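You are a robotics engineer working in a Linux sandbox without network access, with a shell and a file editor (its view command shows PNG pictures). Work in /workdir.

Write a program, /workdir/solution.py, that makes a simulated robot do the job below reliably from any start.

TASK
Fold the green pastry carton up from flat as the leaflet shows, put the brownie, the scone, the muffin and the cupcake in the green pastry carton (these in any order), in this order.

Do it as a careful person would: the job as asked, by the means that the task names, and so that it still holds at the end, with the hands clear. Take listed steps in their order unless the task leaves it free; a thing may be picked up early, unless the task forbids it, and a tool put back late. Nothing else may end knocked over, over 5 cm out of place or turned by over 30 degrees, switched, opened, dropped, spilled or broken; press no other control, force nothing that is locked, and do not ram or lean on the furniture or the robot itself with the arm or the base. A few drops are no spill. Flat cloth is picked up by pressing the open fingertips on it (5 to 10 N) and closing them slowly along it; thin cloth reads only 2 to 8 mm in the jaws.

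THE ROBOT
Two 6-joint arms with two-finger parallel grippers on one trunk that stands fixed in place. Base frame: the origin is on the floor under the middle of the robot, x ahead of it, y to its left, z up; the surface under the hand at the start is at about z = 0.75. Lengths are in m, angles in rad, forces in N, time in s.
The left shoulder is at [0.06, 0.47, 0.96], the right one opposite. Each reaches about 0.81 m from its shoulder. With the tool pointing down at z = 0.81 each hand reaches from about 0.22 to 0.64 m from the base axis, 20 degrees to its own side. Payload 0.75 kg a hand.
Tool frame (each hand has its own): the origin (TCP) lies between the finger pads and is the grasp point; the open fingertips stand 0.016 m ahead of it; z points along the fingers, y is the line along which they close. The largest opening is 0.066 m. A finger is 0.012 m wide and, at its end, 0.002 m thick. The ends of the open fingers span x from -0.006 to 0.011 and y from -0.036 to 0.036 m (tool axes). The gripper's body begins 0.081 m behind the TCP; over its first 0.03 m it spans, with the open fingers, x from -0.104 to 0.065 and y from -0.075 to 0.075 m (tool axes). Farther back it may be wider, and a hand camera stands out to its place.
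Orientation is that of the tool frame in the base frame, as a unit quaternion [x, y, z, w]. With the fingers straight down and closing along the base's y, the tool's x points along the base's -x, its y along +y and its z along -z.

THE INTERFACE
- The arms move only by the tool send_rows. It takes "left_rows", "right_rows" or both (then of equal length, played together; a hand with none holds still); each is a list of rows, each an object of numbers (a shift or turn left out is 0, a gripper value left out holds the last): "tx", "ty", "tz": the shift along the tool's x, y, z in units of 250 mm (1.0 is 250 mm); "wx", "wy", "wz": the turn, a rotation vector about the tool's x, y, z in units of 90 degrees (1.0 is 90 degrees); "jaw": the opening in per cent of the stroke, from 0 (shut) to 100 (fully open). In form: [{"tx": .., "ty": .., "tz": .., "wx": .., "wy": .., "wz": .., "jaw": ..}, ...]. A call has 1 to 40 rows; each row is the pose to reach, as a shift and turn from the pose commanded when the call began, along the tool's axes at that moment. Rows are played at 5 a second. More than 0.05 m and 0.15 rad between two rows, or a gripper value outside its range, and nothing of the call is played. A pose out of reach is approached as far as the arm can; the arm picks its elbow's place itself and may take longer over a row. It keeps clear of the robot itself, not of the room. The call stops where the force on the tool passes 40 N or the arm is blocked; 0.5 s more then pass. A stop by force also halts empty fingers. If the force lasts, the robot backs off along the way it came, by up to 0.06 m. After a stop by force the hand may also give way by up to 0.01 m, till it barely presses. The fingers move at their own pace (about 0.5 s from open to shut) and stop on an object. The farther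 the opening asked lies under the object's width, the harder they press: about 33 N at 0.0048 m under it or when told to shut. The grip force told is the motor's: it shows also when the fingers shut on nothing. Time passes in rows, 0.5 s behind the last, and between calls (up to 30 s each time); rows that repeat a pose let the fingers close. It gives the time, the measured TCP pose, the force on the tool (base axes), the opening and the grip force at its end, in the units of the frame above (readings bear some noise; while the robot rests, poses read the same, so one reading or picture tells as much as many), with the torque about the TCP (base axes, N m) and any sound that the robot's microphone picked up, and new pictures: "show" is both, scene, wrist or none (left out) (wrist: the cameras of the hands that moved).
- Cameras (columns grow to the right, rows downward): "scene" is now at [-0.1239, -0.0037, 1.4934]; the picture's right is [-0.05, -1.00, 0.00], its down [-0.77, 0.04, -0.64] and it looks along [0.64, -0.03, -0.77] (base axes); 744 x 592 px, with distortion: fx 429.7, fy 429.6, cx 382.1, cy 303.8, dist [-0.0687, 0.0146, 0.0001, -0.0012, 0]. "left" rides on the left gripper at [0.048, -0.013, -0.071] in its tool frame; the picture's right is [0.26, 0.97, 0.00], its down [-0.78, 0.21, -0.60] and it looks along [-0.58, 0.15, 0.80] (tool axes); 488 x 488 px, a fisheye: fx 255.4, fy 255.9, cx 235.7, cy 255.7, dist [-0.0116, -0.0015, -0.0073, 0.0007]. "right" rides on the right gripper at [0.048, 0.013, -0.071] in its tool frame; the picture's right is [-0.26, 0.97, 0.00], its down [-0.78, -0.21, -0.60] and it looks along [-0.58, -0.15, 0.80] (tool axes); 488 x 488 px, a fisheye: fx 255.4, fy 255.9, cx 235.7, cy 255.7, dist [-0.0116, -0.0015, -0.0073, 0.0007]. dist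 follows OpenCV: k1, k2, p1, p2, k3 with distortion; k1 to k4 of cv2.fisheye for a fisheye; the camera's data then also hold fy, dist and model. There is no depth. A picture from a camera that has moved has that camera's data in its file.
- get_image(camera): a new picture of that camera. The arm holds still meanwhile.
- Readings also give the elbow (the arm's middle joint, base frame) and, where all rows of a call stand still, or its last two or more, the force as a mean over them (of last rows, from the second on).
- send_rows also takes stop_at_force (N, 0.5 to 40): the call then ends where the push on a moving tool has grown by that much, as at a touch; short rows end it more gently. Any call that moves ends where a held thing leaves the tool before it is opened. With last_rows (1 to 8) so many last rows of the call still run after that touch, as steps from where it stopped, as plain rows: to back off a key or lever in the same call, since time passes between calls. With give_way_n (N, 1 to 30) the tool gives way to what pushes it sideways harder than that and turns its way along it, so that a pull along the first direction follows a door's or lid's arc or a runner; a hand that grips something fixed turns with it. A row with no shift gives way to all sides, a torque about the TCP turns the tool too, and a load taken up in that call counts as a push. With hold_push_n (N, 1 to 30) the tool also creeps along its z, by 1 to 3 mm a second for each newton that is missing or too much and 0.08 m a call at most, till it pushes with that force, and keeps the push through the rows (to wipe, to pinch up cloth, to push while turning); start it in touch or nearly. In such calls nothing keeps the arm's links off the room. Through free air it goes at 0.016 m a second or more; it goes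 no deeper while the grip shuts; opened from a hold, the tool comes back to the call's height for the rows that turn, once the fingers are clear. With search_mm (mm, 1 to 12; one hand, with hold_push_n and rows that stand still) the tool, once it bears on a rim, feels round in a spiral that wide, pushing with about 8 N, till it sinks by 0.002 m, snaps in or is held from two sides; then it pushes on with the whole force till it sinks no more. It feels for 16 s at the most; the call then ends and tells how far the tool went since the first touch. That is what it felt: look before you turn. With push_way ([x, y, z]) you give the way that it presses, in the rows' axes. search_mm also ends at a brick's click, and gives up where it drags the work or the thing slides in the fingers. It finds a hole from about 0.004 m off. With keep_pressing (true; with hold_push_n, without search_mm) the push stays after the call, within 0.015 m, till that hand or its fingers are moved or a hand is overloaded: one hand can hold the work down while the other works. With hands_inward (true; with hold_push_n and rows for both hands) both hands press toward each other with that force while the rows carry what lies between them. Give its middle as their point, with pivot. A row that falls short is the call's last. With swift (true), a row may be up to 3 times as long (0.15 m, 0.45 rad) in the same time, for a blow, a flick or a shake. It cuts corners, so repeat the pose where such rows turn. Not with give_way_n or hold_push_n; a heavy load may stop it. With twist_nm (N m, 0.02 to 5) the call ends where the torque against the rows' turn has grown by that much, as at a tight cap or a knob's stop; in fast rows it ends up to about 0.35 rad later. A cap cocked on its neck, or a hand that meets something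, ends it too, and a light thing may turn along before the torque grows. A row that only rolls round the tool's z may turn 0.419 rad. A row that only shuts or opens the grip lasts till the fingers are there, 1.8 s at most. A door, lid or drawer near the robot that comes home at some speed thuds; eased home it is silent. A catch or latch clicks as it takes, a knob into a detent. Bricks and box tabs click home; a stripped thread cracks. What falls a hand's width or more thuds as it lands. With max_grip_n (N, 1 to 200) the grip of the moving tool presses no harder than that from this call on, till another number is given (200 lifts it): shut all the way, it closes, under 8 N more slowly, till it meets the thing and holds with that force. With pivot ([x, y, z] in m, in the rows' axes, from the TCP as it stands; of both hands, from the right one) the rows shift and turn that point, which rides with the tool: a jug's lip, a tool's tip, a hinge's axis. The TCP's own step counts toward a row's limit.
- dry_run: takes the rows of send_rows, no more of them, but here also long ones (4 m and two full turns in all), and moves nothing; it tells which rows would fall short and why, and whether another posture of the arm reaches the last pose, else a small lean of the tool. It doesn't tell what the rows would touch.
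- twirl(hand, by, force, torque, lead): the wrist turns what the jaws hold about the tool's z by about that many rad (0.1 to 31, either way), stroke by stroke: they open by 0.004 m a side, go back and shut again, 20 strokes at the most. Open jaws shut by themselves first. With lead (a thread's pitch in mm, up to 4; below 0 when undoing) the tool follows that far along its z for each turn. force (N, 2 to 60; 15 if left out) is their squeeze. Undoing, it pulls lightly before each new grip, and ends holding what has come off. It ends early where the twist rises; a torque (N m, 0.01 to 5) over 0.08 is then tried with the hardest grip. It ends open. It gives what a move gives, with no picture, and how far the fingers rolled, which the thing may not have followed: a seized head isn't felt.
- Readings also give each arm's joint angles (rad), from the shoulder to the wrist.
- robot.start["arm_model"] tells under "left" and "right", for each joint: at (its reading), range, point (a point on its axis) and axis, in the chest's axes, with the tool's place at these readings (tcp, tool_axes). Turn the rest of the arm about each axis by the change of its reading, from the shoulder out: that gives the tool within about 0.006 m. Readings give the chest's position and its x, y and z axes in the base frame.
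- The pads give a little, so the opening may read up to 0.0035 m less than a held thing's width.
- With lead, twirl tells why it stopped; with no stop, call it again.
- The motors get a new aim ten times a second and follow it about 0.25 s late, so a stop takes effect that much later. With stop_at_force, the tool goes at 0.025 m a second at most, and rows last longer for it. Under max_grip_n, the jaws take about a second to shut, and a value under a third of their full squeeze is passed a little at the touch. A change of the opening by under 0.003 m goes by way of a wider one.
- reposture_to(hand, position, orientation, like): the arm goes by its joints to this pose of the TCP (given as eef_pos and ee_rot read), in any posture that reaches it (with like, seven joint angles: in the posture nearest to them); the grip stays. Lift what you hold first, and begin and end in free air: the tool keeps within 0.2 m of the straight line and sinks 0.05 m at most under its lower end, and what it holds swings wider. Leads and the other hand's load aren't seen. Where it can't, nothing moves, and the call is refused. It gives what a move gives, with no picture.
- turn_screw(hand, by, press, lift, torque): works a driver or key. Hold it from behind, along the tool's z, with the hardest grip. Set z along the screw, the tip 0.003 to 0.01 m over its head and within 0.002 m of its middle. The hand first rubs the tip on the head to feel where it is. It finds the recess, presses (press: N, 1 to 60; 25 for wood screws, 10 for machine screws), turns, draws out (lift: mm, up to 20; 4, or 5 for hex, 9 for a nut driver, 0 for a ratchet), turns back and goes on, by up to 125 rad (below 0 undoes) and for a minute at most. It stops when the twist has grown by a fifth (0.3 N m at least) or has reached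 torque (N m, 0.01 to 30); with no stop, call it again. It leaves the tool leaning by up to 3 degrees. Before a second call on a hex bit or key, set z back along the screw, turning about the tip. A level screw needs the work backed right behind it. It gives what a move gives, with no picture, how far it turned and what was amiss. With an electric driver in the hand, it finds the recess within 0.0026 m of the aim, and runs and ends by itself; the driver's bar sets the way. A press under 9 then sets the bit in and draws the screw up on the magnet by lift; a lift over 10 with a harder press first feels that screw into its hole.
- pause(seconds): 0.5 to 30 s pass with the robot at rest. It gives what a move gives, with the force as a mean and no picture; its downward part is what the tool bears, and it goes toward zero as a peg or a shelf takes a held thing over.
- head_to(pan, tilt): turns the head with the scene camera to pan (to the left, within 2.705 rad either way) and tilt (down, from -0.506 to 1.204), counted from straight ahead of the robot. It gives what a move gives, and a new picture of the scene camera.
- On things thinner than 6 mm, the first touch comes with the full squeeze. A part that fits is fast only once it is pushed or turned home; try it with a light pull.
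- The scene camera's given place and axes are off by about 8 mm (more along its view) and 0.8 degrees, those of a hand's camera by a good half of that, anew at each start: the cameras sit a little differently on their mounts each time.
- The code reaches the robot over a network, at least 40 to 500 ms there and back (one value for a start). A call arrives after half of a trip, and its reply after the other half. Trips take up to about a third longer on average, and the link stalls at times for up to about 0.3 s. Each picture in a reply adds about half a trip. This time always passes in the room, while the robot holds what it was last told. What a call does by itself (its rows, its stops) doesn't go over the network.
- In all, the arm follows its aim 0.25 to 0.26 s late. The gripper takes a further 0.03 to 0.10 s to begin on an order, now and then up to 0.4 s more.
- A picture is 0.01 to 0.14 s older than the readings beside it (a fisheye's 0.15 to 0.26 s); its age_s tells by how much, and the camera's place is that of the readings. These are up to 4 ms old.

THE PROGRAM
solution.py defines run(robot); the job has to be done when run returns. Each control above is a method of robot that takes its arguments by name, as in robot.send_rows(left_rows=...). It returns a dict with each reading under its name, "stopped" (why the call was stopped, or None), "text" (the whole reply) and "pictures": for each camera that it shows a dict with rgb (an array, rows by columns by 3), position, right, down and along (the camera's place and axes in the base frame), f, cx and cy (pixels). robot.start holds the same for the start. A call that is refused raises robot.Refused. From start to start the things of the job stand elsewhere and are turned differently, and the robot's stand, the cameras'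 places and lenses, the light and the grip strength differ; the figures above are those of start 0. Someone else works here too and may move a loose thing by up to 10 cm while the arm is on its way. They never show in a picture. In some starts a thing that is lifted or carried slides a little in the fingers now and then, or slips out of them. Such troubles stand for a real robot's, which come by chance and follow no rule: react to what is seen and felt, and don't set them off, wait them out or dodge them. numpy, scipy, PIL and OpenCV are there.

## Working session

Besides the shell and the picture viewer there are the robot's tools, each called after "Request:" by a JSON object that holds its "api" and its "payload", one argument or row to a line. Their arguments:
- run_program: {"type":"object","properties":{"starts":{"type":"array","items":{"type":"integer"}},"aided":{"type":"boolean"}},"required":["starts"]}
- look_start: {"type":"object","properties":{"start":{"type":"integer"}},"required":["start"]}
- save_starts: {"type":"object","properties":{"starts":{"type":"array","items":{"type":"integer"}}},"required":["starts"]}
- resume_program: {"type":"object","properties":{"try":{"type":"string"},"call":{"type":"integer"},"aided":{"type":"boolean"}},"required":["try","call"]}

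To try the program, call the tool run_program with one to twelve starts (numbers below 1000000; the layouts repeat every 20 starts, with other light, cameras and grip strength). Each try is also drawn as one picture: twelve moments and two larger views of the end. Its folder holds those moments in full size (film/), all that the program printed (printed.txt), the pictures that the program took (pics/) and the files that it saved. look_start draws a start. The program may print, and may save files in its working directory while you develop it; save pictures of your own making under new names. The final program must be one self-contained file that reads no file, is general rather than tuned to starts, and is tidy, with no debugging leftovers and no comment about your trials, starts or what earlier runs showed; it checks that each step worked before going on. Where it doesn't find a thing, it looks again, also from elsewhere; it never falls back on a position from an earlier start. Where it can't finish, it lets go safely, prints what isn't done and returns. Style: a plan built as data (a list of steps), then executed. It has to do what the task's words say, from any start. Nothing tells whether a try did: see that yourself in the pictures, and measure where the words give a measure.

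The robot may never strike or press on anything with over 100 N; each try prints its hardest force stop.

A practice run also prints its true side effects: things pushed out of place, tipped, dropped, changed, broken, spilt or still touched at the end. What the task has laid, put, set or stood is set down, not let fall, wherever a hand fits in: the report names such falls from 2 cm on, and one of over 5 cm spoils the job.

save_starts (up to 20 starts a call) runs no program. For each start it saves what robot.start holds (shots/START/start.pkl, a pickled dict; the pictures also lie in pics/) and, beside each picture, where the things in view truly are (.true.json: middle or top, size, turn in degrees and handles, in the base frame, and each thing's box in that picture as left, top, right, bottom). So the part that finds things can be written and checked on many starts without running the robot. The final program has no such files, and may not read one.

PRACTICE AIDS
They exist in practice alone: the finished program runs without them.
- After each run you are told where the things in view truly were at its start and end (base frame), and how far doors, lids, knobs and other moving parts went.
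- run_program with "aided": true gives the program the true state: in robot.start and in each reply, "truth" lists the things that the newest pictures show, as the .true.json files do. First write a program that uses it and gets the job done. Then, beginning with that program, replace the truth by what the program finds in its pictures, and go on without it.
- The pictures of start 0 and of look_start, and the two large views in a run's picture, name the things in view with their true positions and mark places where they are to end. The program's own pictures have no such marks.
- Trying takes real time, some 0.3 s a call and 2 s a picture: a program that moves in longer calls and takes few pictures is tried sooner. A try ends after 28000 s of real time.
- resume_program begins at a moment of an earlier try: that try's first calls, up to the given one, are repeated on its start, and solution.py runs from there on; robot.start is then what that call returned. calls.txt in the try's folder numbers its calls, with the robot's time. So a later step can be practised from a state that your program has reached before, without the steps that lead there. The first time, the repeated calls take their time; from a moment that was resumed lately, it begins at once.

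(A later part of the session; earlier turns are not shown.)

```bash
cd /workdir; cat lib1.py lib2.py
```

```text
import json, time, pickle
np.set_printoptions(suppress=True,linewidth=200)
DATA=[]
class Rig:
    def __init__(s,robot):
        s.jaw={'left':100.,'right':100.}; s.robot=robot; s.last=robot.start; s.cmd={}
        for h in ('left','right'): s.cmd[h]=s.pose(h)
    def pose(s,h):
        return np.array(s.last[h+'_eef_pos'],float),Rot.from_quat(s.last[h+'_ee_rot']).as_matrix()
    def q(s,h): return joints(h,s.last[h+'_joint angles'])
    def row(s,h,p,R,jaw=None):
        q=ik(h,p,R)
        assert q is not None and q[2]>0.3 and q[4]<2.18 and q[1]<1.2 and abs(q[5])<3.03 and abs(q[3])<3.03,(h,p,q)
        p0,R0=s.cmd[h]; t=R0.T@(p-p0)/0.25; w=Rot.from_matrix(R0.T@R).as_rotvec()/(math.pi/2)
        r=dict(tx=t[0],ty=t[1],tz=t[2],wx=w[0],wy=w[1],wz=w[2])
        if jaw is not None:
            jaw=0. if jaw<4.9 else jaw
            if abs(jaw-s.jaw[h])>=4.9: s.jaw[h]=jaw
            r['jaw']=s.jaw[h]
        return {k:float(v) for k,v in r.items()}
    def line(s,a,b,step=0.04,turn=0.13,n=None):
        w=Rot.from_matrix(a[1].T@b[1]).as_rotvec()
        n=n or max(1,int(math.ceil(max(np.linalg.norm(b[0]-a[0])/step,np.linalg.norm(w)/turn))))
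        return [(a[0]+(b[0]-a[0])*k/n,a[1]@rotv(w*k/n)) for k in range(1,n+1)]
    def play(s,paths,jaw={},**kw):
        for h in list(paths):
            out=[]; prev=s.cmd[h]
            for w in paths[h]:
                seg=s.line(prev,w[:2],0.045,0.14); out+=[x+tuple(w[2:]) for x in seg]; prev=w[:2]
            paths[h]=out
        n=max(len(p) for p in paths.values())
        paths={h:p+[p[-1]]*(n-len(p)) for h,p in paths.items()}
        for i in range(0,n,40):
            k=dict(kw)
            if i+40<n: k.pop('show',None)
            rows={h+'_rows':[s.row(h,q[0],q[1],q[2] if len(q)>2 else jaw.get(h)) for q in p[i:i+40]] for h,p in paths.items()}
            s.last=s.robot.send_rows(**rows,**k); s.calls+=1
            extra=[l for l in s.last['text'].split('\n') if not (l.startswith(('left_','right_','time_s','chest','head','truth','stop')) or 'joints allow' in l)]
            if extra: print('  TEXT',[e[:300] for e in extra])
            if 'out of reach' in s.last['text'] and not s.last['stopped']: s.last['stopped']='reach'
            if s.last['stopped']:
                print('STOP',s.last['stopped'][:200])
                for h in paths: s.cmd[h]=s.pose(h); s.jaw[h]=-99
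                break
            for h,p in paths.items():
                s.cmd[h]=p[i:i+40][-1][:2]
                DATA.append((h,ik(h,*s.cmd[h]),s.q(h),s.last[h+'_contact_force'],s.last[h+'_moment']))
        return s.last
    def go(s,h,p,R=None,jaw=None,step=0.04,turn=0.13,hold=0,**kw):
        R=s.cmd[h][1] if R is None else R
        path=s.line(s.cmd[h],(np.array(p,float),R),step,turn)
        return s.play({h:path+[path[-1]]*hold},{h:jaw},**kw)
    def say(s,h,tag=''):
        p,R=s.pose(h); pc,Rc=s.cmd[h]
        print(f"{tag} t={s.last['time_s']:.1f} {h} pos {np.round(p,4)} err mm {np.round((p-pc)*1e3,1)} rot deg {np.round(Rot.from_matrix(R@Rc.T).as_rotvec()/D,1)} F {s.last[h+'_contact_force']} w {s.last[h+'_width']} g {s.last[h+'_gripper_force']}")
def things(r):
    t=r.get('truth') or []
    return {x['name'].replace('green pastry ',''):x for x in t}
TIP=np.array([-0.004,0.0,0.016])
KP=np.array([55,240,227,10.4,40,11.])
class Stopped(Exception): pass
class Exp(Rig):
    BAND=np.array([5.5,9.5,7.5,2.5,2.,4.])*1e-3
    def __init__(s,robot,dq=None,psi=None):
        Rig.__init__(s,robot); s.calls=0; s.dq=dq or {h:np.zeros(6) for h in SIDE}
        s.bias={h:np.zeros(6) for h in SIDE}; s.aim={h:s.q(h) for h in SIDE}; s.dirs={h:np.zeros(6) for h in SIDE}
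        s.frame()
    def frame(s):
        T=things(s.last); s.o=np.array(T['carton']['centre']); s.o[2]=0.75; s.psi=(T['carton']['yaw']+90)*D
    def world(s,p,R): return s.o+Rz(s.psi)@np.array(p,float),Rz(s.psi)@R
    def toq(s,h,p,R):
        P,Q=s.world(p,R); q=ik(h,P-Q@TIP,Q); assert q is not None,(h,p); return q-s.dq[h]
    def ofq(s,h,q):
        P,Q=fk(h,q+s.dq[h]); return Rz(-s.psi)@(P+Q@TIP-s.o),Rz(-s.psi)@Q
    def tip(s,h): return s.ofq(h,s.q(h))
    def goal(s,h): return s.ofq(h,s.aim[h])
    def rows(s,h,path):
        out=[]; prev=s.aim[h]
        for w in path:
            q=s.toq(h,w[0],w[1]); d=q-prev; prev=q
            s.dirs[h]=np.clip(s.dirs[h]+d/0.002,-1,1)
            ff=np.zeros(6)
            if len(w)>3:
                _,_,o,a=fk(h,q+s.dq[h],True); F=Rz(s.psi)@np.array(w[3],float); x=s.o+Rz(s.psi)@w[4]
                ff=np.array([np.dot(np.cross(a[i],x-o[i]),F) for i in range(6)])/KP
            k=1-0.55*min(1,abs(w[3][2])/12) if len(w)>3 else 1
            out.append(fk(h,q+s.dirs[h]*s.BAND*[1,k,k,1,1,1]-s.bias[h]+ff)+tuple(w[2:3]))
        s.aim[h]=prev; return out
    def follow(s,paths,**kw):
        r=s.play({h:s.rows(h,p) for h,p in paths.items()},**kw)
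        if r['stopped']:
            for h in paths: s.aim[h]=s.q(h); s.dirs[h]*=0
            if 'left the tool' not in r['stopped'] or any(len(w)>3 and w[3][2]<-5 for p in paths.values() for w in p): raise Stopped(r['stopped'])
            k=int(r['stopped'].split('row ')[1].split()[0]); return s.follow({h:p[min(k,len(p))-1:] for h,p in paths.items()},**kw)
        return r
    def to(s,h,p,R=None,jaw=None,step=0.025,turn=0.1,hold=0,learn=False,**kw):
        a=s.goal(h); R=a[1] if R is None else R
        path=s.line(a,(np.array(p,float),R),step,turn)
        r=s.follow({h:path+[path[-1]]*hold},jaw={h:jaw},**kw)
        if learn: s.learn(h)
        return r
    def learn(s,h): s.bias[h]=s.bias[h]+0.6*(s.q(h)-s.aim[h])
    def st(s,h,tag=''):
        p,R=s.tip(h); pg,Rg=s.goal(h); T=things(s.last)
        ang=' '.join(f"{''.join(w[0] for w in n.split()[1:])}={x['now']:.0f}" for n,x in sorted(T.items()) if 'now' in x)
        c=T['carton']; cc=Rz(-s.psi)@(np.array(c['centre'])-s.o)*1e3
        print(f"{tag:8s} {s.last['time_s']:.0f}s {h[0]} tip {np.round(p*1e3,1)} e {np.round((p-pg)*1e3,1)} r {np.round(Rot.from_matrix(R@Rg.T).as_rotvec()/D,1)} F {np.round(s.last[h+'_contact_force']).astype(int)} w {s.last[h+'_width']*1e3:.1f} g {s.last[h+'_gripper_force']:.0f} | c {np.round(cc).astype(int)} {c['yaw']+90-s.psi/D:.0f} t{c['tilt']} {ang}")
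DQ12={'left':np.array([0.06,0,0.2,-0.07,-0.07,0.0])*D,'right':np.array([.38,-.74,.78,.66,-2.16,2.0])*D}
def mm(*a): return np.array(a,float)*1e-3
def pct(w): return float(np.clip(w/66*100,0,100))
import builtins
LOG=open('log.txt','w')
def print(*a): builtins.print(*a,file=LOG,flush=True)
KNOWN={}
def ang(g,n):
    KNOWN.update({k:x['now'] for k,x in things(g.last).items() if 'now' in x}); return KNOWN.get('carton '+n,0)
UP=np.array([0,0,1.])
def unit(a): return np.array([math.cos(a*D),math.sin(a*D),0])
def base_for(az,prefer):
    """tool down, closing along azimuth az (deg, carton frame); of the two ways the one nearest to prefer"""
    y=az-90
    while y-prefer>90: y-=180
    while y-prefer<=-90: y+=180
    return Rz(y*D)@DOWN
def apose(A,az,w,roll,jw=None,N=0,share=0,prefer=-60):
    d=unit(az); Q=rotv(np.cross(d,UP)*roll*D)
    return np.array(A,float)*1e-3+Q@d*w/2000,Q@base_for(az,prefer),pct(w if jw is None else jw),[0,0,-N],(np.array(A,float)+Q@d*w*share)*1e-3
def reframe(g):
    T=things(g.last)
    if 'carton' not in T: print('NO CARTON'); return
    g.o=np.array(T['carton']['centre']); g.o[2]=0.75
    a=T['carton front wall']['pivot'] if 'carton front wall' in T else None
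    ps=[]
    if 'carton left outer wall' in T and 'carton right outer wall' in T:
        d=np.array(T['carton left outer wall']['pivot'])-np.array(T['carton right outer wall']['pivot']); ps.append(math.atan2(d[1],d[0])-math.pi/2)
    ps.append((T['carton']['yaw']+90)*D); g.psi=np.mean(ps)
def brief(g,h,names):
    p,R=g.tip(h); T=things(g.last); c=Rz(-g.psi)@(np.array(T['carton']['centre'])-g.o)*1e3
    return f"[{'/'.join('%.0f'%T['carton '+n]['now'] if 'carton '+n in T else '?' for n in names)} w{g.last[h+'_width']*1e3:.1f} g{g.last[h+'_gripper_force']:.0f} F{','.join('%.0f'%x for x in g.last[h+'_contact_force'])} c{c[0]:.0f},{c[1]:.0f}]"

def resumed(robot,psi=None):
    g=Exp(robot,DQ12); p,R=g.pose('left'); p=p+[0,0,0.02]
    g.last=robot.reposture_to(hand='left',position=list(map(float,p)),orientation=list(map(float,Rot.from_matrix(R).as_quat())),like=g.last['left_joint angles'])
    g.cmd['left']=(p,R); g.aim['left']=g.q('left'); g.calls=1; g.last['truth']=robot.start['truth']; reframe(g)
    g.to('left',mm(0,0,100),Rz(-90*D)@DOWN,jaw=100,learn=True); g.to('left',mm(0,0,92),learn=True,show='both'); reframe(g); return g
```

```bash
cd /workdir; cat lib3.py lib4.py lib5.py e7.py; cat b.sh l.sh
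```

```text
def yawfor(az,prefer=-50):
    y=az-90
    while y-prefer>90: y-=180
    while y-prefer<=-90: y+=180
    return y-az
def jp(A,az,off,w,roll,jw=None,N=0,share=0):
    d=unit(az); Q=rotv(np.cross(d,UP)*roll*D); A=np.array(A,float)
    return A*1e-3+Q@d*w/2000,Q@Rz((az+off)*D)@DOWN,pct(w if jw is None else jw),[0,0,-N],(A+Q@d*w*share)*1e-3
def sind(a): return math.sin(a*D)
def cosd(a): return math.cos(a*D)
class Sec:
    def __init__(s,g,o,az,names,prefer=-50):
        s.g=g; s.h='left'; s.o=np.array([o[0],o[1],0.]); s.az=az; s.off=yawfor(az,prefer); s.d=unit(az); s.names=names; s.out=[]
    def A(s,a,z,rho,w,jw=None,N=0,share=0): return jp(s.o+s.d*a+UP*z,s.az,s.off,w,rho,jw,N,share)
    def M(s,a,z,rho,w,jw=None,N=0): return s.A(a-w/2*cosd(rho),z-w/2*sind(rho),rho,w,jw,N,0.5)
    def B(s,a,z,rho,w,jw=None,N=0): return s.A(a-w*cosd(rho),z-w*sind(rho),rho,w,jw,N,1)
    def w(s): return s.g.last['left_width']*1e3
    def where(s):
        p,R=s.g.tip(s.h); p=p*1e3-s.o; rho=math.atan2(R[:,2]@s.d,-R[2,2])/D; w=s.w()
        return p@s.d-w/2*cosd(rho),p[2]-w/2*sind(rho),rho,w,p@np.cross(UP,s.d)
    def run(s,rows,tag=None,show='none',**kw):
        r=s.g.follow({s.h:rows},show=show if tag else 'none',**kw)
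        if tag: s.note(tag)
        return r
    def note(s,tag):
        g=s.g; T=things(g.last); a,z,rho,w,t=s.where(); globals()['ang'](g,'')
        c=Rz(-g.psi)@(np.array(T['carton']['centre'])-g.o)*1e3 if 'carton' in T else [99,99,99]
        ang='/'.join('%.0f'%T['carton '+n]['now'] if 'carton '+n in T else '?' for n in s.names)
        dy=(T['carton']['yaw']+90-g.psi/D) if 'carton' in T else 99
        print(f"  {tag:6s} #{g.calls} [{ang}] A {a:.0f},{z:.0f} t{t:.0f} r{rho:.0f} w{w:.1f} g{g.last['left_gripper_force']:.0f} F{','.join('%.0f'%x for x in g.last['left_contact_force'])} c{c[0]:.0f},{c[1]:.0f},{c[2]:.0f} y{dy:.0f}")
    def over(s,way,safe):
        g=s.g; p,R=g.goal(s.h); P,Q,j=way[:3]; top=max(safe*1e-3,P[2])
        if p[2]<top-0.002: g.to(s.h,[p[0],p[1],top])
        g.to(s.h,[P[0],P[1],top],Q,jaw=j,step=0.035,turn=0.13,learn=True,max_grip_n=200)
        if top>P[2]+0.001: g.to(s.h,P,Q,jaw=j,step=0.015,learn=True)
    def rise(s,z,tag='left',jaw=None):
        g=s.g; p,R=g.goal(s.h); g.to(s.h,[p[0],p[1],z*1e-3],jaw=jaw,step=0.015,show='both'); s.note(tag); reframe(g)
    def ratchet(s,gap,L,a0,F,N,rho,safe,low,back=12,chunk=9,spare=4.5):
        """A anchored gap behind the hinge, B on the flap's edge (radius L, elevation a0), roll to rho"""
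        flat=a0<2; r0=-1.5 if flat else 2; h=0 if flat else L*sind(a0)-(gap+L*cosd(a0))*sind(r0)-0.7
        span=lambda r: gap*cosd(r)+math.sqrt(max(1,L*L-(h+gap*sind(r)+(2 if flat else 0))**2))-0.1*h
        z=lambda r: 0.5+2*sind(max(r,0)); share=0.5 if flat else 0
        w0=min(65.5,span(r0)+spare); s.over(s.A(-gap,low,r0,w0),safe)
        s.run([s.A(-gap,k,r0,w0) for k in np.linspace(low,1,max(2,int(low/8)+2))[1:]]+[s.A(-gap,0.5,r0,w0,None,N*k,share) for k in (0.3,0.7,1,1)])
        jw=span(r0)-7; w=span(r0)-1.5
        rows=[s.A(-gap,0.5,r0,w+2,jw,N,share)]*4
        if flat: rows+=[s.A(-gap,0.5,r0,w+1,jw,N,k) for k in (0.33,0.17)]+[s.A(-gap,0.5,r0+(7-r0)*(k/3)**1.5,w,jw,N) for k in range(4)]
        s.run(rows,'pinch',max_grip_n=F); r=7 if flat else r0; held=s.w()>jw+2
        while held and r<rho:
            r1=min(rho,r+chunk); w=s.w(); dw=lambda k: w+span(k)-span(r)
            if dw(r1)-5<jw: jw=min(jw-3.5,dw(r1)-6)
            s.run([s.A(-gap,z(k),k,dw(k),jw,N) for k in np.linspace(r,r1,4)[1:]],'roll'); r=r1; held=s.w()>jw+1.5
        w=s.w(); r1=max(r-back,3) if held else max(r,3)
        if held and back:
            dw=lambda k: w+span(k)-span(r)
            s.run([s.A(-gap,z(k),k,dw(k),jw,N*0.7) for k in np.linspace(r,r1,4)[1:]]); w=s.w()
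        w1=min(66,max(w+12,gap+L*0.9)); r2=max(3,r1-12)
        s.run([s.A(-gap,z(r1)+1,r1,w,jw,0)]+[s.A(-gap,z(r1)+2+3*k,r1+(r2-r1)*k,w+4+(w1-w-4)*k) for k in (0,0.5,1,1)],max_grip_n=200)
        s.rise(safe); return held
    def clamp(s,L,a0,safe,depth=16,z0=2.5):
        """fingers either side of a raised flap, close while rising"""
        e=np.array([L*cosd(a0),L*sind(a0)]); z0=max(z0,e[1]-depth); b=e[0]+5; w0=min(66,b+3-0.6*(z0-2.5)/math.tan(a0*D))
        s.over(s.B(b,e[1]+8,0,w0),safe); s.run([s.B(b,k,0,w0) for k in np.linspace(e[1]+4,z0,4)]+[s.B(b,z0,0,w0)],'down')
        d=e[1]-z0; rows=[]; prev=w0
        for th in a0+(84-a0)*np.array([0,0.1,0.22,0.36,0.52,0.72,1]):
            e=np.array([L*cosd(th),L*sind(th)]); w=max(0,d/math.tan(th*D)-0.1*d+1.5/sind(th))
            jw=max(0,min(prev-3.5,w-4)); prev=jw
            rows.append(s.B(e[0]-0.1*d,e[1]-d+(th-a0)/15,0,w,jw))
        z=L-d+4; s.run(rows+[s.M(1,z,0,2,0)]*2,'k',max_grip_n=200)
        while s.w()>2.5 and z<L+2: z+=4; s.run([s.M(1,z,0,2,0)]*3,'k+')
        return L-d+1
    def turn(s,r,rho0,rho1,N0,N1,tag='turn'):
        n=int(abs(rho1-rho0)/6)+2
        s.run([s.M(-r*sind(k-6),r*cosd(k-6)+0.7,k,2,0,N) for k,N in zip(np.linspace(rho0,rho1,n),np.linspace(N0,N1,n))],tag)
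    def press(s,r,rho0,theta,N,rest,safe):
        def at(th,rho,w,N,up=0): return s.B((r+up)*cosd(th)+0.75*sind(th),(r+up)*sind(th)+1.5,rho,w,None,N)
        t0=92+rho0; ks=np.linspace(0,1,7)
        way=[(t0+(theta-t0)*k,rho0+(10-rho0)*k,4+21*k,N*(1-0.35*k)) for k in ks]
        s.run([at(*x) for x in way[:4]],'pd1'); s.run([at(*x) for x in way[4:]+way[-1:]],'pd2')
        s.run([at(theta+(rest-8-theta)*k,10*(1-k),25+10*k,N*0.65*max(0,1-2*k)) for k in ks[1:]],'back')
        s.rise(safe)
def sweep(g,su,sv,names,N=18):
    s=Sec(g,(0,0),90,names); at=lambda n,v: np.array([su*(61-n),sv*(98.5+v)]); a=at(43,47); A=(*a,0.5)
    key=np.array([(-18,36),(-9,35),(0,34),(11,26),(22,18),(26,10),(29,2),(27,-7),(24,-15)],float)
    ds=[at(*k)-a for k in key]; az=np.unwrap([math.atan2(d[1],d[0]) for d in ds])/D; ws=[float(np.hypot(*d)) for d in ds]; off=yawfor(az[4])
    pose=lambda i,z=0.5,n=N: jp((*a,z),az[i],off,ws[i],math.asin(3.5/ws[i])/D,None,n)
    s.over(pose(0,52,0),60); s.run([pose(0,z,0) for z in (40,28,16,6,1)]+[pose(0,0.5,N*k) for k in (0.5,1,1)],'land')
    def path(idx):
        rows=[]
        for i,j in zip(idx[:-1],idx[1:]):
            n=int(abs(az[j]-az[i])/5)+1
            for k in np.arange(1,n+1)/n:
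                w=ws[i]+(ws[j]-ws[i])*k; rows.append(jp(A,az[i]+(az[j]-az[i])*k,off,w,math.asin(3.5/w)/D,None,N))
        return rows
    s.run(path([0,1,2,3,4]),'e1'); s.run(path([4,5,6,7,8]),'e2'); s.run(path([8,7,6,5,4,3])+[pose(3,3,0)]); s.rise(62)
def fold_by_clamp(s,L,a0,theta,safe,N=14):
    r=s.clamp(L,a0,safe)
    if s.w()<4: s.turn(r,0,18,0,3,None); s.turn(r,24,43,5,N); s.press(r,43,theta,N,0.6*(theta-12),safe)
    else: s.run([s.M(5,L,0,36)]*3); s.rise(safe)
def drag(g,x,y,psi=0,N=12,tol=0.008):
    for k in range(4):
        dp=Rz(-g.psi)@(np.array([x,y,0.75])-g.o)*1e3; da=psi-g.psi/D
        if np.linalg.norm(dp)<tol*1e3 and abs(da)<3: return
        s=Sec(g,(0,0),90,[]); off=yawfor(90)
        def at(p,a,z,N): return jp(p-unit(90+a)*30+UP*z,90+a,off,60,0,None,N,0.5)
        need=abs(da)/0.3; pts=[np.zeros(3),dp]
        if np.linalg.norm(dp)<need:
            e=unit(90)*min(15,need/4); pts=[np.zeros(3)]+[e,-e]*int(math.ceil(need/60))+[dp]
        L=np.cumsum([0]+[np.linalg.norm(b-a) for a,b in zip(pts[:-1],pts[1:])]); rows=[]
        for t in np.linspace(0,L[-1],int(L[-1]/5)+2)[1:]:
            p=np.array([np.interp(t,L,[q[i] for q in pts]) for i in range(3)]); rows.append(at(p,da*t/L[-1],1,N))
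        s.over(at(pts[0],0,8,0),60); s.run([at(pts[0],0,4,0),at(pts[0],0,1,N/2),at(pts[0],0,1,N)]+rows+[rows[-1]]*2+[at(dp,da,1,N/2),at(dp,da,3,0)]); print('drag',dp.round(),round(da)); s.rise(70)
def long_wall(g,su):
    nm='back' if su>0 else 'front'; az=0 if su>0 else 180; names=[nm+' wall',f'left {nm} ear']
    for k in range(3):
        print('ear',nm); s=Sec(g,(su*77,98.5),90,names)
        if s.ratchet(5,57,0,5,16,42,60,7,chunk=18): break
    for k in range(3):
        e=ang(g,names[1]); hh=28*sind(e); print('ear edge',nm); s=Sec(g,(su*61,98.5+28*cosd(e)),az,names)
        s.ratchet(21,math.hypot(38.5,hh),math.atan2(hh,38.5)/D+ang(g,names[0]),6,20,42,60,25,chunk=20)
        if ang(g,names[0])>17: break
    for k in range(3):
        print('clamp',nm); fold_by_clamp(Sec(g,(su*61,0),az,names),42.2,ang(g,names[0]),150,60)
        if ang(g,names[0])>74: break
def inner_wall(g,sv):
    n=endnames(sv); az=90*sv
    for k in range(3):
        print('inner'); s=Sec(g,(0,sv*147.6),az,n)
        if s.ratchet(20,40.7,0,5,18,38,60,7,chunk=16): break
    for k in range(2):
        print('inner clamp'); fold_by_clamp(Sec(g,(0,sv*146.5),az,n),42,ang(g,n[1])+ang(g,n[2]),172,62,N=10)
        if ang(g,n[1])+ang(g,n[2])>82: break
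def outer_wall(g,sv):
    n=endnames(sv); az=90*sv
    for k in range(3):
        a=ang(g,n[0]); print('outer'); s=Sec(g,(0,sv*100.8),az,n)
        s.ratchet(12 if a<10 else 19,46.5,a+4.5,7,18,42,68,60,chunk=14,spare=8)
        if ang(g,n[0])>42: break
def ears(g):
    for su,sv in ((-1,1),(1,1),(-1,-1),(1,-1)):
        nm='back' if su>0 else 'front'; print('sweep',su,sv)
        sweep(g,su,sv,[f"{'left' if sv>0 else 'right'} {nm} ear",nm+' wall'])
def endnames(sv):
    e='left' if sv>0 else 'right'
    return [e+' outer wall',e+' wall top',e+' inner wall',e+' front ear',e+' back ear','front wall','back wall']
def reach(gap,L,theta,rho):
    """jaw opening at which finger B touches a flap at angle theta, finger A standing gap behind its hinge"""
    x,z=gap+L*cosd(theta),L*sind(theta); h=z*cosd(rho)-x*sind(rho)
    w=x*cosd(rho)+z*sind(rho)-0.105*max(h,0)
    if theta>90+rho-6: w=max(w,(gap*sind(theta)+0.75)/sind(theta-rho))
    return w
def lever(s,gap,L,a0,theta,rho,N,safe,low,F=6,spare=5,chunk=14,grip=200,end=None,extra=0):
    flat=a0<3; r0=-1.5 if flat else 3; share=0.5 if flat else 0; end=rho if end is None else end
    z=lambda r: 0.5+2*sind(max(r,0))
    w0=min(65.5,gap+L*cosd(a0)+spare)
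    s.over(s.A(-gap,low,r0,w0),safe)
    s.run([s.A(-gap,k,r0,w0) for k in np.linspace(low,1,max(2,int(low/8)+2))[1:]]+[s.A(-gap,z(r0),r0,w0,None,N*k,share) for k in (0.3,0.7,1,1)])
    r,th=r0,a0; held=True; w=w0; jw=w0
    if a0<40:
        w=reach(gap,L,a0,r0); h=L*sind(a0)*cosd(r0)-(gap+L*cosd(a0))*sind(r0) if not flat else 1
        def angle(r): return r+math.asin(min(1,(h+gap*sind(r))/L))/D
        span=lambda r: reach(gap,L,angle(r),r)
        jw=w-7; w-=1.5; rows=[s.A(-gap,0.5,r0,w+2,jw,N,share)]*4
        if flat: rows+=[s.A(-gap,0.5,r0,w+1,jw,N,k) for k in (0.33,0.17)]+[s.A(-gap,0.5,r0+(7-r0)*(k/3)**1.5,w,jw,N) for k in range(4)]
        s.run(rows,'pinch',max_grip_n=F); r=7 if flat else r0; held=s.w()>jw+2 or not flat
        while held and r<rho and (flat or angle(r)-r<38):
            r1=min(rho,r+chunk); w=s.w(); dw=lambda k: w+span(k)-span(r)
            if dw(r1)-5<jw: jw=min(jw-3.5,dw(r1)-6)
            s.run([s.A(-gap,z(k),k,dw(k),jw,N) for k in np.linspace(r,r1,4)[1:]],'roll'); r=r1; held=s.w()>jw+1.5 or not flat
        th=angle(r); w=s.w()
    if theta:
        n=max(4,int((theta-th)/7)); rows=[]; rs=r
        for k in np.arange(1,n+1)/n:
            t=th+(theta-th)*k; r=min(rs+(end-rs)*min(1,k*1.5),max(rs,t-42)); w=min(w,reach(gap,L,t,r)-extra*0.6*k**2); jw=min(jw,w-1-extra*0.4*k**2); rows.append(s.A(-gap,z(r),r,w,jw,N))
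        s.run(rows[:n//2],'close',max_grip_n=grip); s.run(rows[n//2:]+[rows[-1]]*2,'closed'); th=theta; w=s.w()
    elif held:
        r1=r-12; s.run([s.A(-gap,z(k),k,w+span(k)-span(r),jw,N) for k in np.linspace(r,r1,4)[1:]]); r=r1; w=s.w()
    rest=0.6*(th-12)*0.7
    need=gap+L*cosd(rest)+5; r1=max(4,min(r,20,math.acos(min(1,need/66))/D)); w1=min(66,max(need/cosd(r1),w+12)); n=max(3,int((r-r1)/6)+1,int((w1-w)/7)); rows=[]
    for k in np.arange(1,n+1)/n:
        rr=r+(r1-r)*k; rows.append(s.A(-gap,z(rr),rr,w+(w1-w)*min(1,k*1.3),None,N*(1-0.3*k)))
    s.run(rows+[rows[-1],s.A(-gap,z(r1),r1,w1,None,N*0.3),s.A(-gap,z(r1)+3,r1,w1)],'open',max_grip_n=200)
    s.rise(safe); return held
def hook(s,alpha,beta,r=36,P=8,drag=8,rho=-15,safe=85):
    K=lambda a: 46.8*np.array([cosd(a+1),sind(a+1)])+[0,0.75]
    def tip(a,phi): return K(a)+r*np.array([-cosd(phi),-sind(phi)])+0.75*np.array([-sind(phi),cosd(phi)])
    def opening(A,a,rho,spare):
        d=np.array([cosd(rho),sind(rho)]); n=np.array([-d[1],d[0]]); k=K(a)+[1.5,0]-A; w=k@d-0.105*max(0,k@n)
        if a>84+rho: w=max(w,(A[1]*cosd(a)-A[0]*sind(a)+0.75)/sind(a-rho))
        return min(66,w+spare)
    phi0=alpha+beta-180; a1=alpha+8; A0=tip(alpha,phi0); rows=[]
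    s.over(s.A(A0[0]+2,A0[1]+8,rho,58),safe)
    for k in np.linspace(0,1,7):
        A=tip(alpha+8*k,phi0*(1-k)-3*k); rows.append(s.A(A[0]-drag*0.5*k,A[1],rho,58,None,1.5*k))
    s.run(rows,'down'); rows=[]; sh=drag*0.5
    for k,(a,phi) in enumerate(((a1+4,2),(70,9),(75,17),(80,27))):
        A=tip(max(a,a1),phi); rows+=[s.A(A[0]-sh-drag*0.5*(k+1)/4,A[1],rho,opening(A,a,rho,8),None,P)]*2
    s.run(rows,'lever'); rows=[]; sh=drag
    for a,phi,rr,sp,N in ((83,37,rho,2,P),(85,48,rho,0,P*0.8),(87,60,rho*0.8,-1,P*0.6),(89,72,rho*0.5,-2,P*0.4),(90,82,rho*0.2,-2,P*0.3),(90,90,0,-3,P*0.3)):
        A=tip(a,phi); A[1]=max(A[1],12); w=opening(A,a,rr,0); rows+=[s.A(A[0]-sh,A[1],rr,w+max(sp,0),max(0,w+sp),N)]*2
    s.run(rows[:6],'sq1'); s.run(rows[6:]+[s.M(-2.3-sh,12,0,6,0,2)]*3,'sq2')
def ear(g,su,sv,names,N=18,anchor=(11,-40),key=((-20,14),(-10,21),(2,22),(14,18),(22,8),(25,-4),(22,-15),(17,-22),(13,-26)),rho=10):
    s=Sec(g,(0,0),90,names); at=lambda n,v: np.array([su*(61-n),sv*(98.5+v)]); a=at(*anchor)
    ds=[at(*k)-a for k in key]; az=np.unwrap([math.atan2(d[1],d[0]) for d in ds])/D; ws=[float(np.hypot(*d))/cosd(rho) for d in ds]; off=yawfor((az[0]+az[-1])/2)
    def pose(x,z=0.5,n=N):
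        i=np.arange(len(key)); w=np.interp(x,i,ws); return jp((*a,z),np.interp(x,i,az),off,w,rho,None,n)
    s.over(pose(0,50,0),58); s.run([pose(0,z,0) for z in (40,28,16,6,1)]+[pose(0,0.5,N*k) for k in (0.5,1,1)],'land'); m=len(key)-1
    s.run([pose(x) for x in np.arange(0.5,4.1,0.5)],'e1'); s.run([pose(x) for x in np.arange(4.5,m+0.1,0.5)]+[pose(m)],'e2',max_grip_n=8)
    s.run([pose(x) for x in np.arange(m-1,3.1,-1)]+[pose(3.3),pose(3.3,0.5,N*0.3),pose(3.3,3,0)],'back'); s.rise(58)

def beta(g,n): return ang(g,n[1])+ang(g,n[2])
def one_end(g,sv,first=0):
    n=endnames(sv); az=90*sv; inner=lambda: Sec(g,(0,sv*147.6),az,n); outer=lambda: Sec(g,(0,sv*100.8),az,n)
    if first<=0:
        for k in range(3):
            print('inner 1')
            b=beta(g,n); lever(inner(),21,40.7,b,0,38,18,58,7+42*sind(b),F=5,chunk=16)
            if beta(g,n)>18: break
    if first<=1:
        for su,i in ((1,4),(-1,3)):
            for k in range(2):
                print('ear',su); ear(g,su,sv,n)
                if ang(g,n[i])>70: break
    if first<=2:
        for k in range(3):
            b=beta(g,n); gap=min(32,61-42*cosd(b)); print('inner 2',round(gap)); lever(inner(),gap,42,b,152,33,20,58,45,F=5,spare=6,extra=4)
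            if beta(g,n)>73: break
        else: return
    if first<=3:
        for k in range(3):
            print('outer 1')
            lever(outer(),7,47.3,ang(g,n[0]),0,38,20,80,60,F=7,spare=11)
            if ang(g,n[0])>12: break
        for k in range(3):
            a=ang(g,n[0]); gap=min(30,61-47.3*cosd(a)); print('outer 2',round(gap)); lever(outer(),gap,47.3,a,100+(gap-15)*0.6,35,20,80,60,F=7)
            if ang(g,n[0])>52: break
    if ang(g,n[0])<45: return
    print('hook'); s=outer(); hook(s,ang(g,n[0]),beta(g,n),r=33,drag=0); return s
def steps(keys,jaw=3.4,turn=5.):
    """keys: rows (rho,w,N,...) -> rows with small steps in w and rho"""
    keys=np.array(keys,float); d=np.abs(np.diff(keys,axis=0)); t=np.r_[0,np.cumsum(np.maximum(np.maximum(d[:,1]/jaw,d[:,0]/turn),1e-3))]
    n=max(1,int(t[-1])); return np.array([np.interp(np.linspace(0,t[-1],n+1)[1:],t,keys[:,i]) for i in range(keys.shape[1])]).T
def guarded(f):
    def run(s,*a,**k):
        try: return f(s,*a,**k)
        except Stopped:
            g=s.g; p,R=g.goal('left'); g.to('left',p+[0,0,0.004],jaw=pct(min(66,s.w()+10)),hold=2,max_grip_n=200); s.rise(75,'stopped',jaw=100)
    return run
@guarded
def lever(s,gap,L,a0,theta,rho,N,safe,low,F=6,spare=4,chunk=14,extra=0,N1=None,tip=30,end=None):
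    flat=a0<3; r0=-1.5 if flat else 3; share=0.5 if flat else 0; N1=N1 or N
    z=lambda r: 0.5+2*sind(max(r,0))
    ease=lambda N: max(11,N-max(0,np.linalg.norm(s.g.last['left_contact_force'])-26)*0.7)
    w0=min(65.5,gap+max(0,L*cosd(a0))+spare+(5 if a0>80 else 0))
    s.over(s.A(-gap,low,r0,w0),safe)
    s.run([s.A(-gap,k,r0,w0) for k in np.linspace(low,1,max(2,int(low/8)+2))[1:]]+[s.A(-gap,z(r0),r0,w0,None,N*k,share) for k in (0.3,0.7,1,1)])
    r,th=r0,a0; held=True; w=w0; jw=w0
    if a0<40:
        w=reach(gap,L,a0,r0); h=L*sind(a0)*cosd(r0)-(gap+L*cosd(a0))*sind(r0) if not flat else 1
        def angle(r): return r+math.asin(min(1,(h+gap*sind(r))/L))/D
        span=lambda r: reach(gap,L,angle(r),r)
        jw=w-7; w-=1.5; rows=[s.A(-gap,0.5,r0,w+2,jw,N,share)]*4
        if flat: rows+=[s.A(-gap,0.5,r0,w+1,jw,N,k) for k in (0.33,0.17)]+[s.A(-gap,0.5,r0+(7-r0)*(k/3)**1.5,w,jw,N) for k in range(4)]
        s.run(rows,'pinch',max_grip_n=F); r=7 if flat else r0; held=s.w()>jw+2 or not flat
        while held and r<rho:
            r1=min(rho,r+chunk); w=s.w(); dw=lambda k: w+span(k)-span(r); N=ease(N)
            if dw(r1)-5<jw: jw=min(jw-3.5,dw(r1)-6)
            s.run([s.A(-gap,z(k),k,dw(k),jw,N) for k in np.linspace(r,r1,4)[1:]],'roll'); r=r1; held=s.w()>s.g.jaw['left']*0.66+1.5
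        th=angle(r); w=s.w()
        if held or th-r<24: theta=0
        else: th=max(th,min(t for t in range(20,120) if reach(gap,L,t,r)<w or t==119))
    if theta:
        keys=[(r,w,0,0)]; rs=r
        for k in np.linspace(0,1,25)[1:]:
            t=th+(theta-th)*k; r=min(rs+(t-th)*0.9,rho,max(rs,t-42))
            if end: r=min(r,np.interp(t,[90,130],[rho,end]))
            if gap>L: r=min(r,math.atan2(tip*sind(t)+1.5,gap+tip*cosd(t))/D)
            w=min(w,reach(gap,L,t,r)-extra*k**2); keys.append((r,w,np.interp(t,[145,160],[0,5]) if gap>L else 0,max(0,-cosd(t))*0.6))
        way=steps(keys); parts=np.array_split(way,max(2,len(way)//4))
        for i,part in enumerate(parts):
            rows=[]; N=ease(N)
            for r,w,n,sh in part: jw=min(jw,w-1); rows.append(s.A(-gap,z(r),r,w,jw,N-n,sh))
            s.run(rows+rows[-1:]*(i==len(parts)-1),'close',max_grip_n=200)
        th=theta; w=s.w(); N1=N
        back=[(r,w,N1*0.6)]+[(k[0],k[1],10) for k in keys[::-1] if k[1]>w+2 and k[0]>=min(r,20)]
    else:
        back=[(r,w,N*0.6)]
        if held:
            r1=r-12; s.run([s.A(-gap,z(k),k,w+span(k)-span(r),jw,N*0.7) for k in np.linspace(r,r1,4)[1:]]); back=[(r1,s.w(),10)]
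    rest=0.6*(th-12)*0.8; need=gap+L*max(0,cosd(rest))+5
    r1=max(4,min(back[-1][0],15,math.acos(min(1,need/66))/D)); w1=min(66,max(need/cosd(r1),back[-1][1]+4))
    if theta: back=[b for b in back if b[1]<w1-8] or back[:1]
    rows=[s.A(-gap,z(r),r,w,None,n) for r,w,n in steps(back+[(r1,w1,9)])]
    s.run(rows+[rows[-1],s.A(-gap,z(r1),r1,w1,None,3),s.A(-gap,z(r1)+3,r1,w1)],'open',max_grip_n=200)
    s.rise(safe); return held
@guarded
def ear(s,su,sv,N=16,anchor=(12,-37),key=((-37,3),(-24,14),(-11,21),(2,22),(14,18),(22,8),(25,-4),(22,-14),(18,-20),(15,-23)),rho=10):
    at=lambda n,v: np.array([su*(61-n),sv*(98.5+v)]); a=at(*anchor)
    ds=[at(*k)-a for k in key]; az=np.unwrap([math.atan2(d[1],d[0]) for d in ds])/D; ws=[float(np.hypot(*d))/cosd(rho) for d in ds]; off=yawfor((az[0]+az[-1])/2)
    pose=lambda b,w,n,z=0.5: jp((*a,z),b,off,w,rho,None,n)
    s.over(pose(az[0],ws[0],0,50),58); s.run([pose(az[0],ws[0],0,z) for z in (40,28,16,6,1)]+[pose(az[0],ws[0],N*k) for k in (0.5,1,1)],'land')
    keys=[(b,w,N) for b,w in zip(az,ws)]; rows=[pose(*k) for k in steps(keys,turn=6)]; m=len(rows)//2
    s.run(rows[:m],'e1'); s.run(rows[m:]+[rows[-1]],'e2',max_grip_n=8)
    rows=[pose(*k) for k in steps([(b,w,9) for b,w,n in keys[:3:-1]],turn=8)]
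    s.run(rows+[pose(az[4],ws[4],3),pose(az[4],ws[4],0,3)],'back',max_grip_n=200); s.rise(58)
def upright(g,su,names,theta=89):
    nm='back' if su>0 else 'front'; s=Sec(g,(su*61,0),0 if su>0 else 180,names); a=ang(g,nm+' wall'); gap=22; N=10
    w0=gap+42.2*cosd(min(a,80))+8; s.over(s.A(-gap,48,6,w0),90)
    s.run([s.A(-gap,k,6,w0) for k in (36,24,12,4,1)]+[s.A(-gap,0.7,6,w0,None,N*k) for k in (0.5,1,1)])
    w1=reach(gap,42.2,theta,6)+0.75; rows=[s.A(-gap,0.7,6,w,None,N) for r,w in steps([(6,w0),(6,w1)])]
    s.run(rows+rows[-1:],'up'); s.run(rows[::-1][1:]+[s.A(-gap,0.7,6,w0,None,3),s.A(-gap,4,6,w0)]); s.rise(90)
def hook2(s,alpha,beta,r=33,rho=-15,drag=10):
    K=lambda a: 46.8*np.array([cosd(a+1),sind(a+1)])+[0,0.75]
    def tip(a,phi): return K(a)+r*np.array([-cosd(phi),-sind(phi)])+0.75*np.array([-sind(phi),cosd(phi)])
    def opening(A,a,rho,spare):
        d=np.array([cosd(rho),sind(rho)]); n=np.array([-d[1],d[0]]); k=K(a)+[1.5,0]-A; w=k@d-0.105*max(0,k@n)
        if a>84+rho: w=max(w,(A[1]*cosd(a)-A[0]*sind(a)+0.75)/sind(a-rho))
        return min(66,w+spare)
    phi0=alpha+beta-180; A0=tip(alpha,phi0); rows=[]
    s.over(s.A(A0[0]+2,A0[1]+8,rho,62),90)
    for k in np.linspace(0,1,7):
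        A=tip(alpha+2*k,phi0*(1-k)-4*k); rows.append(s.A(*A,rho,62,None,1.0*k))
    s.run(rows,'down')
    for a,phi,sp in ((65,2,8),(72,9,8),(78,17,6),(82,26,4),(85,36,3),(87,46,2)):
        A=tip(max(a,alpha),phi); sh=drag*min(1,(a-58)/22); s.run([s.A(A[0]-sh,A[1],rho,opening(A,a,rho,sp),None,3)]*2,'lev'); print('      aim',(A-[sh,0]).round())
    if max(ang(s.g,s.names[3]),ang(s.g,s.names[4]))>112: return False
    for a,phi,rr,sp,N in ((88,57,rho*0.8,0,3),(89,70,rho*0.5,-2,3),(90,82,rho*0.2,-2,2),(90,90,0,-3,2)):
        A=tip(a,phi); w=opening(A,a,rr,0); s.run([s.A(A[0]-drag,A[1],rr,w+max(sp,0),max(0,w+sp),N)]*2,'sq')
    return True

def carry(g,x,y,su,tol=0.012):
    dp=Rz(-g.psi)@(np.array([x,y,0.75])-g.o)*1e3; da=-g.psi/D
    if np.linalg.norm(dp)<tol*1e3 and abs(da)<5: return
    nm='back' if su>0 else 'front'; a=min(88,ang(g,nm+' wall')); az=0 if su>0 else 180; s=Sec(g,(su*61,0),az,[nm+' wall']); rho=a-90; r=26; print('carry',dp.round(),round(da))
    at=lambda r,w: s.M(r*cosd(a),r*sind(a)+0.75,rho,w)
    s.over(at(52,26),90); s.run([at(k,26) for k in (42,34,r,r)]+[at(r,2)[:2]+(0,)]*4)
    def moved(k,w,j):
        p,R=at(r,w)[:2]; return Rz(da*k*D)@p+dp*k*1e-3+[0,0,0.001],Rz(da*k*D)@R,j
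    n=int(max(np.linalg.norm(dp)/10,abs(da)/4))+2
    s.run([moved(k,2,0) for k in np.linspace(0,1,n)]+[moved(1,2,0)]); s.run([moved(1,2,pct(26))]*3); s.rise(90)
def raise_wall(g,su,sv,rho,keep):
    nm='back' if su>0 else 'front'; az=0 if su>0 else 180; e='left' if sv>0 else 'right'; names=[nm+' wall',f'{e} {nm} ear',('front' if su>0 else 'back')+' wall']
    for k in range(12):
        a,b=ang(g,names[0]),ang(g,names[1])
        if a>84.5: return
        keep()
        if a<12 and b<12:
            print('ear end',nm); lever(Sec(g,(su*77,sv*98.5),90*sv,names),5,57,max(0,b) if a<3 else 0,0,42,16,60,9+57*sind(max(0,b))+35*sind(a),F=5,chunk=18)
        elif a<12:
            hh=28*sind(b); print('ear edge',nm)
            lever(Sec(g,(su*61,sv*(98.5+28*cosd(b))),az,names),21,math.hypot(38.5,hh),math.atan2(hh,38.5)/D+a,0,rho,18,60,35,F=6,chunk=18)
        else:
            gap=min(45,62-42.2*cosd(a)); th=np.interp(gap,[20,30,35,40,43],[122,140,150,155,160]); print('wall',nm,round(gap),round(th))
            lever(Sec(g,(su*61,0),az,names),gap,42.2,a,th,34,17,58,48,F=7,spare=3.5,chunk=11)
def one_end(g,sv,keep,first=0,last=9):
    n=endnames(sv); az=90*sv; inner=lambda: Sec(g,(0,sv*147.6),az,n); outer=lambda: Sec(g,(0,sv*100.8),az,n)
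    if first<=0:
        for su,i in ((1,4),(-1,3)):
            for k in range(2):
                keep(); print('ear',su); ear(Sec(g,(0,0),90,n),su,sv)
                if ang(g,n[i])>68: break
            else: return
    if first<=1<=last:
        for k in range(7):
            b=beta(g,n)
            if b>74: break
            keep(); gap=min(32,61-42*cosd(b)); print('inner',round(gap))
            if b<12: lever(inner(),21,40.7,b,0,36,16,58,45,F=5,chunk=16)
            else: lever(inner(),gap,42,b,152,28 if b<40 else 17,16,58,45,F=5,spare=6,extra=2,end=17)
        else: return
    if first<=3<=last:
        for k in range(6):
            a=ang(g,n[0])
            if a>54: break
            keep(); gap=min(30,61-47.3*cosd(a)); print('outer',round(gap))
            if a<10: lever(outer(),7,47.3,a,0,36,16,80,60,F=7,spare=11)
            else: lever(outer(),gap,47.3,a,103+(gap-15)*0.3,34,16,80,60,F=7,chunk=11)
    if ang(g,n[0])<45 or last<4: return
    keep(); upright(g,1,n); upright(g,-1,n); print('hook'); s=outer(); ok=hook2(s,ang(g,n[0]),beta(g,n)); a,z,rho,w,t=s.where()
    if ok:
        s.run([s.M(a+w/2,z-k,0,w,0,N) for k,N in ((1,5),(2,10),(2,12),(2,12))],'press')
        s.run([s.M(a+w/2,z,0,w,0),s.M(a+w/2,z,0,16),s.M(a+w/2,z,0,16)],'let')
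    s.rise(85)
def run(robot):
    g=resumed(robot); n=endnames(1); s=Sec(g,(0,100.8),90,n)
    hook2(s,ang(g,n[0]),beta(g,n)); a,z,rho,w,t=s.where(); x=a+w/2
    def at(z,rho=0,jw=0,N=0): return s.M(x,z,rho,5.3,jw,N)
    for G in (7,11,15):
        s.run([at(16,0,11)]*3+[at(22,0,11),at(28,0,11),at(28,0,11)],'up',max_grip_n=200); print('G',G)
        s.run([at(28)]*7,'grip',max_grip_n=G)
        for z,N in ((27,G),(25,G*1.4),(22,G*1.6),(19,G*1.6)):
            s.run([at(z,0,0,N)]*2,'push')
        s.run([at(19,0,0,3)]*2,'ease')
    s.run([at(19)]*4,'grip',max_grip_n=200)
    for r in (-5,-10,-15,0): s.run([at(19,r,0,6)]*2,'roll')
    s.run([at(19,0,10)]*3,'let'); s.run([at(19,0,20)]*3,'let'); s.rise(85)
    print('calls',g.calls)
cd /workdir && cat geo.py kin.py lib1.py lib2.py lib3.py lib4.py lib5.py $1 > solution.py && python3 -c "import ast;ast.parse(open('solution.py').read())"
d=$(ls -d /workdir/runs/* | tail -1); echo $d; cat $d/log.txt; tail -5 $d/printed.txt | cut -c1-300
```

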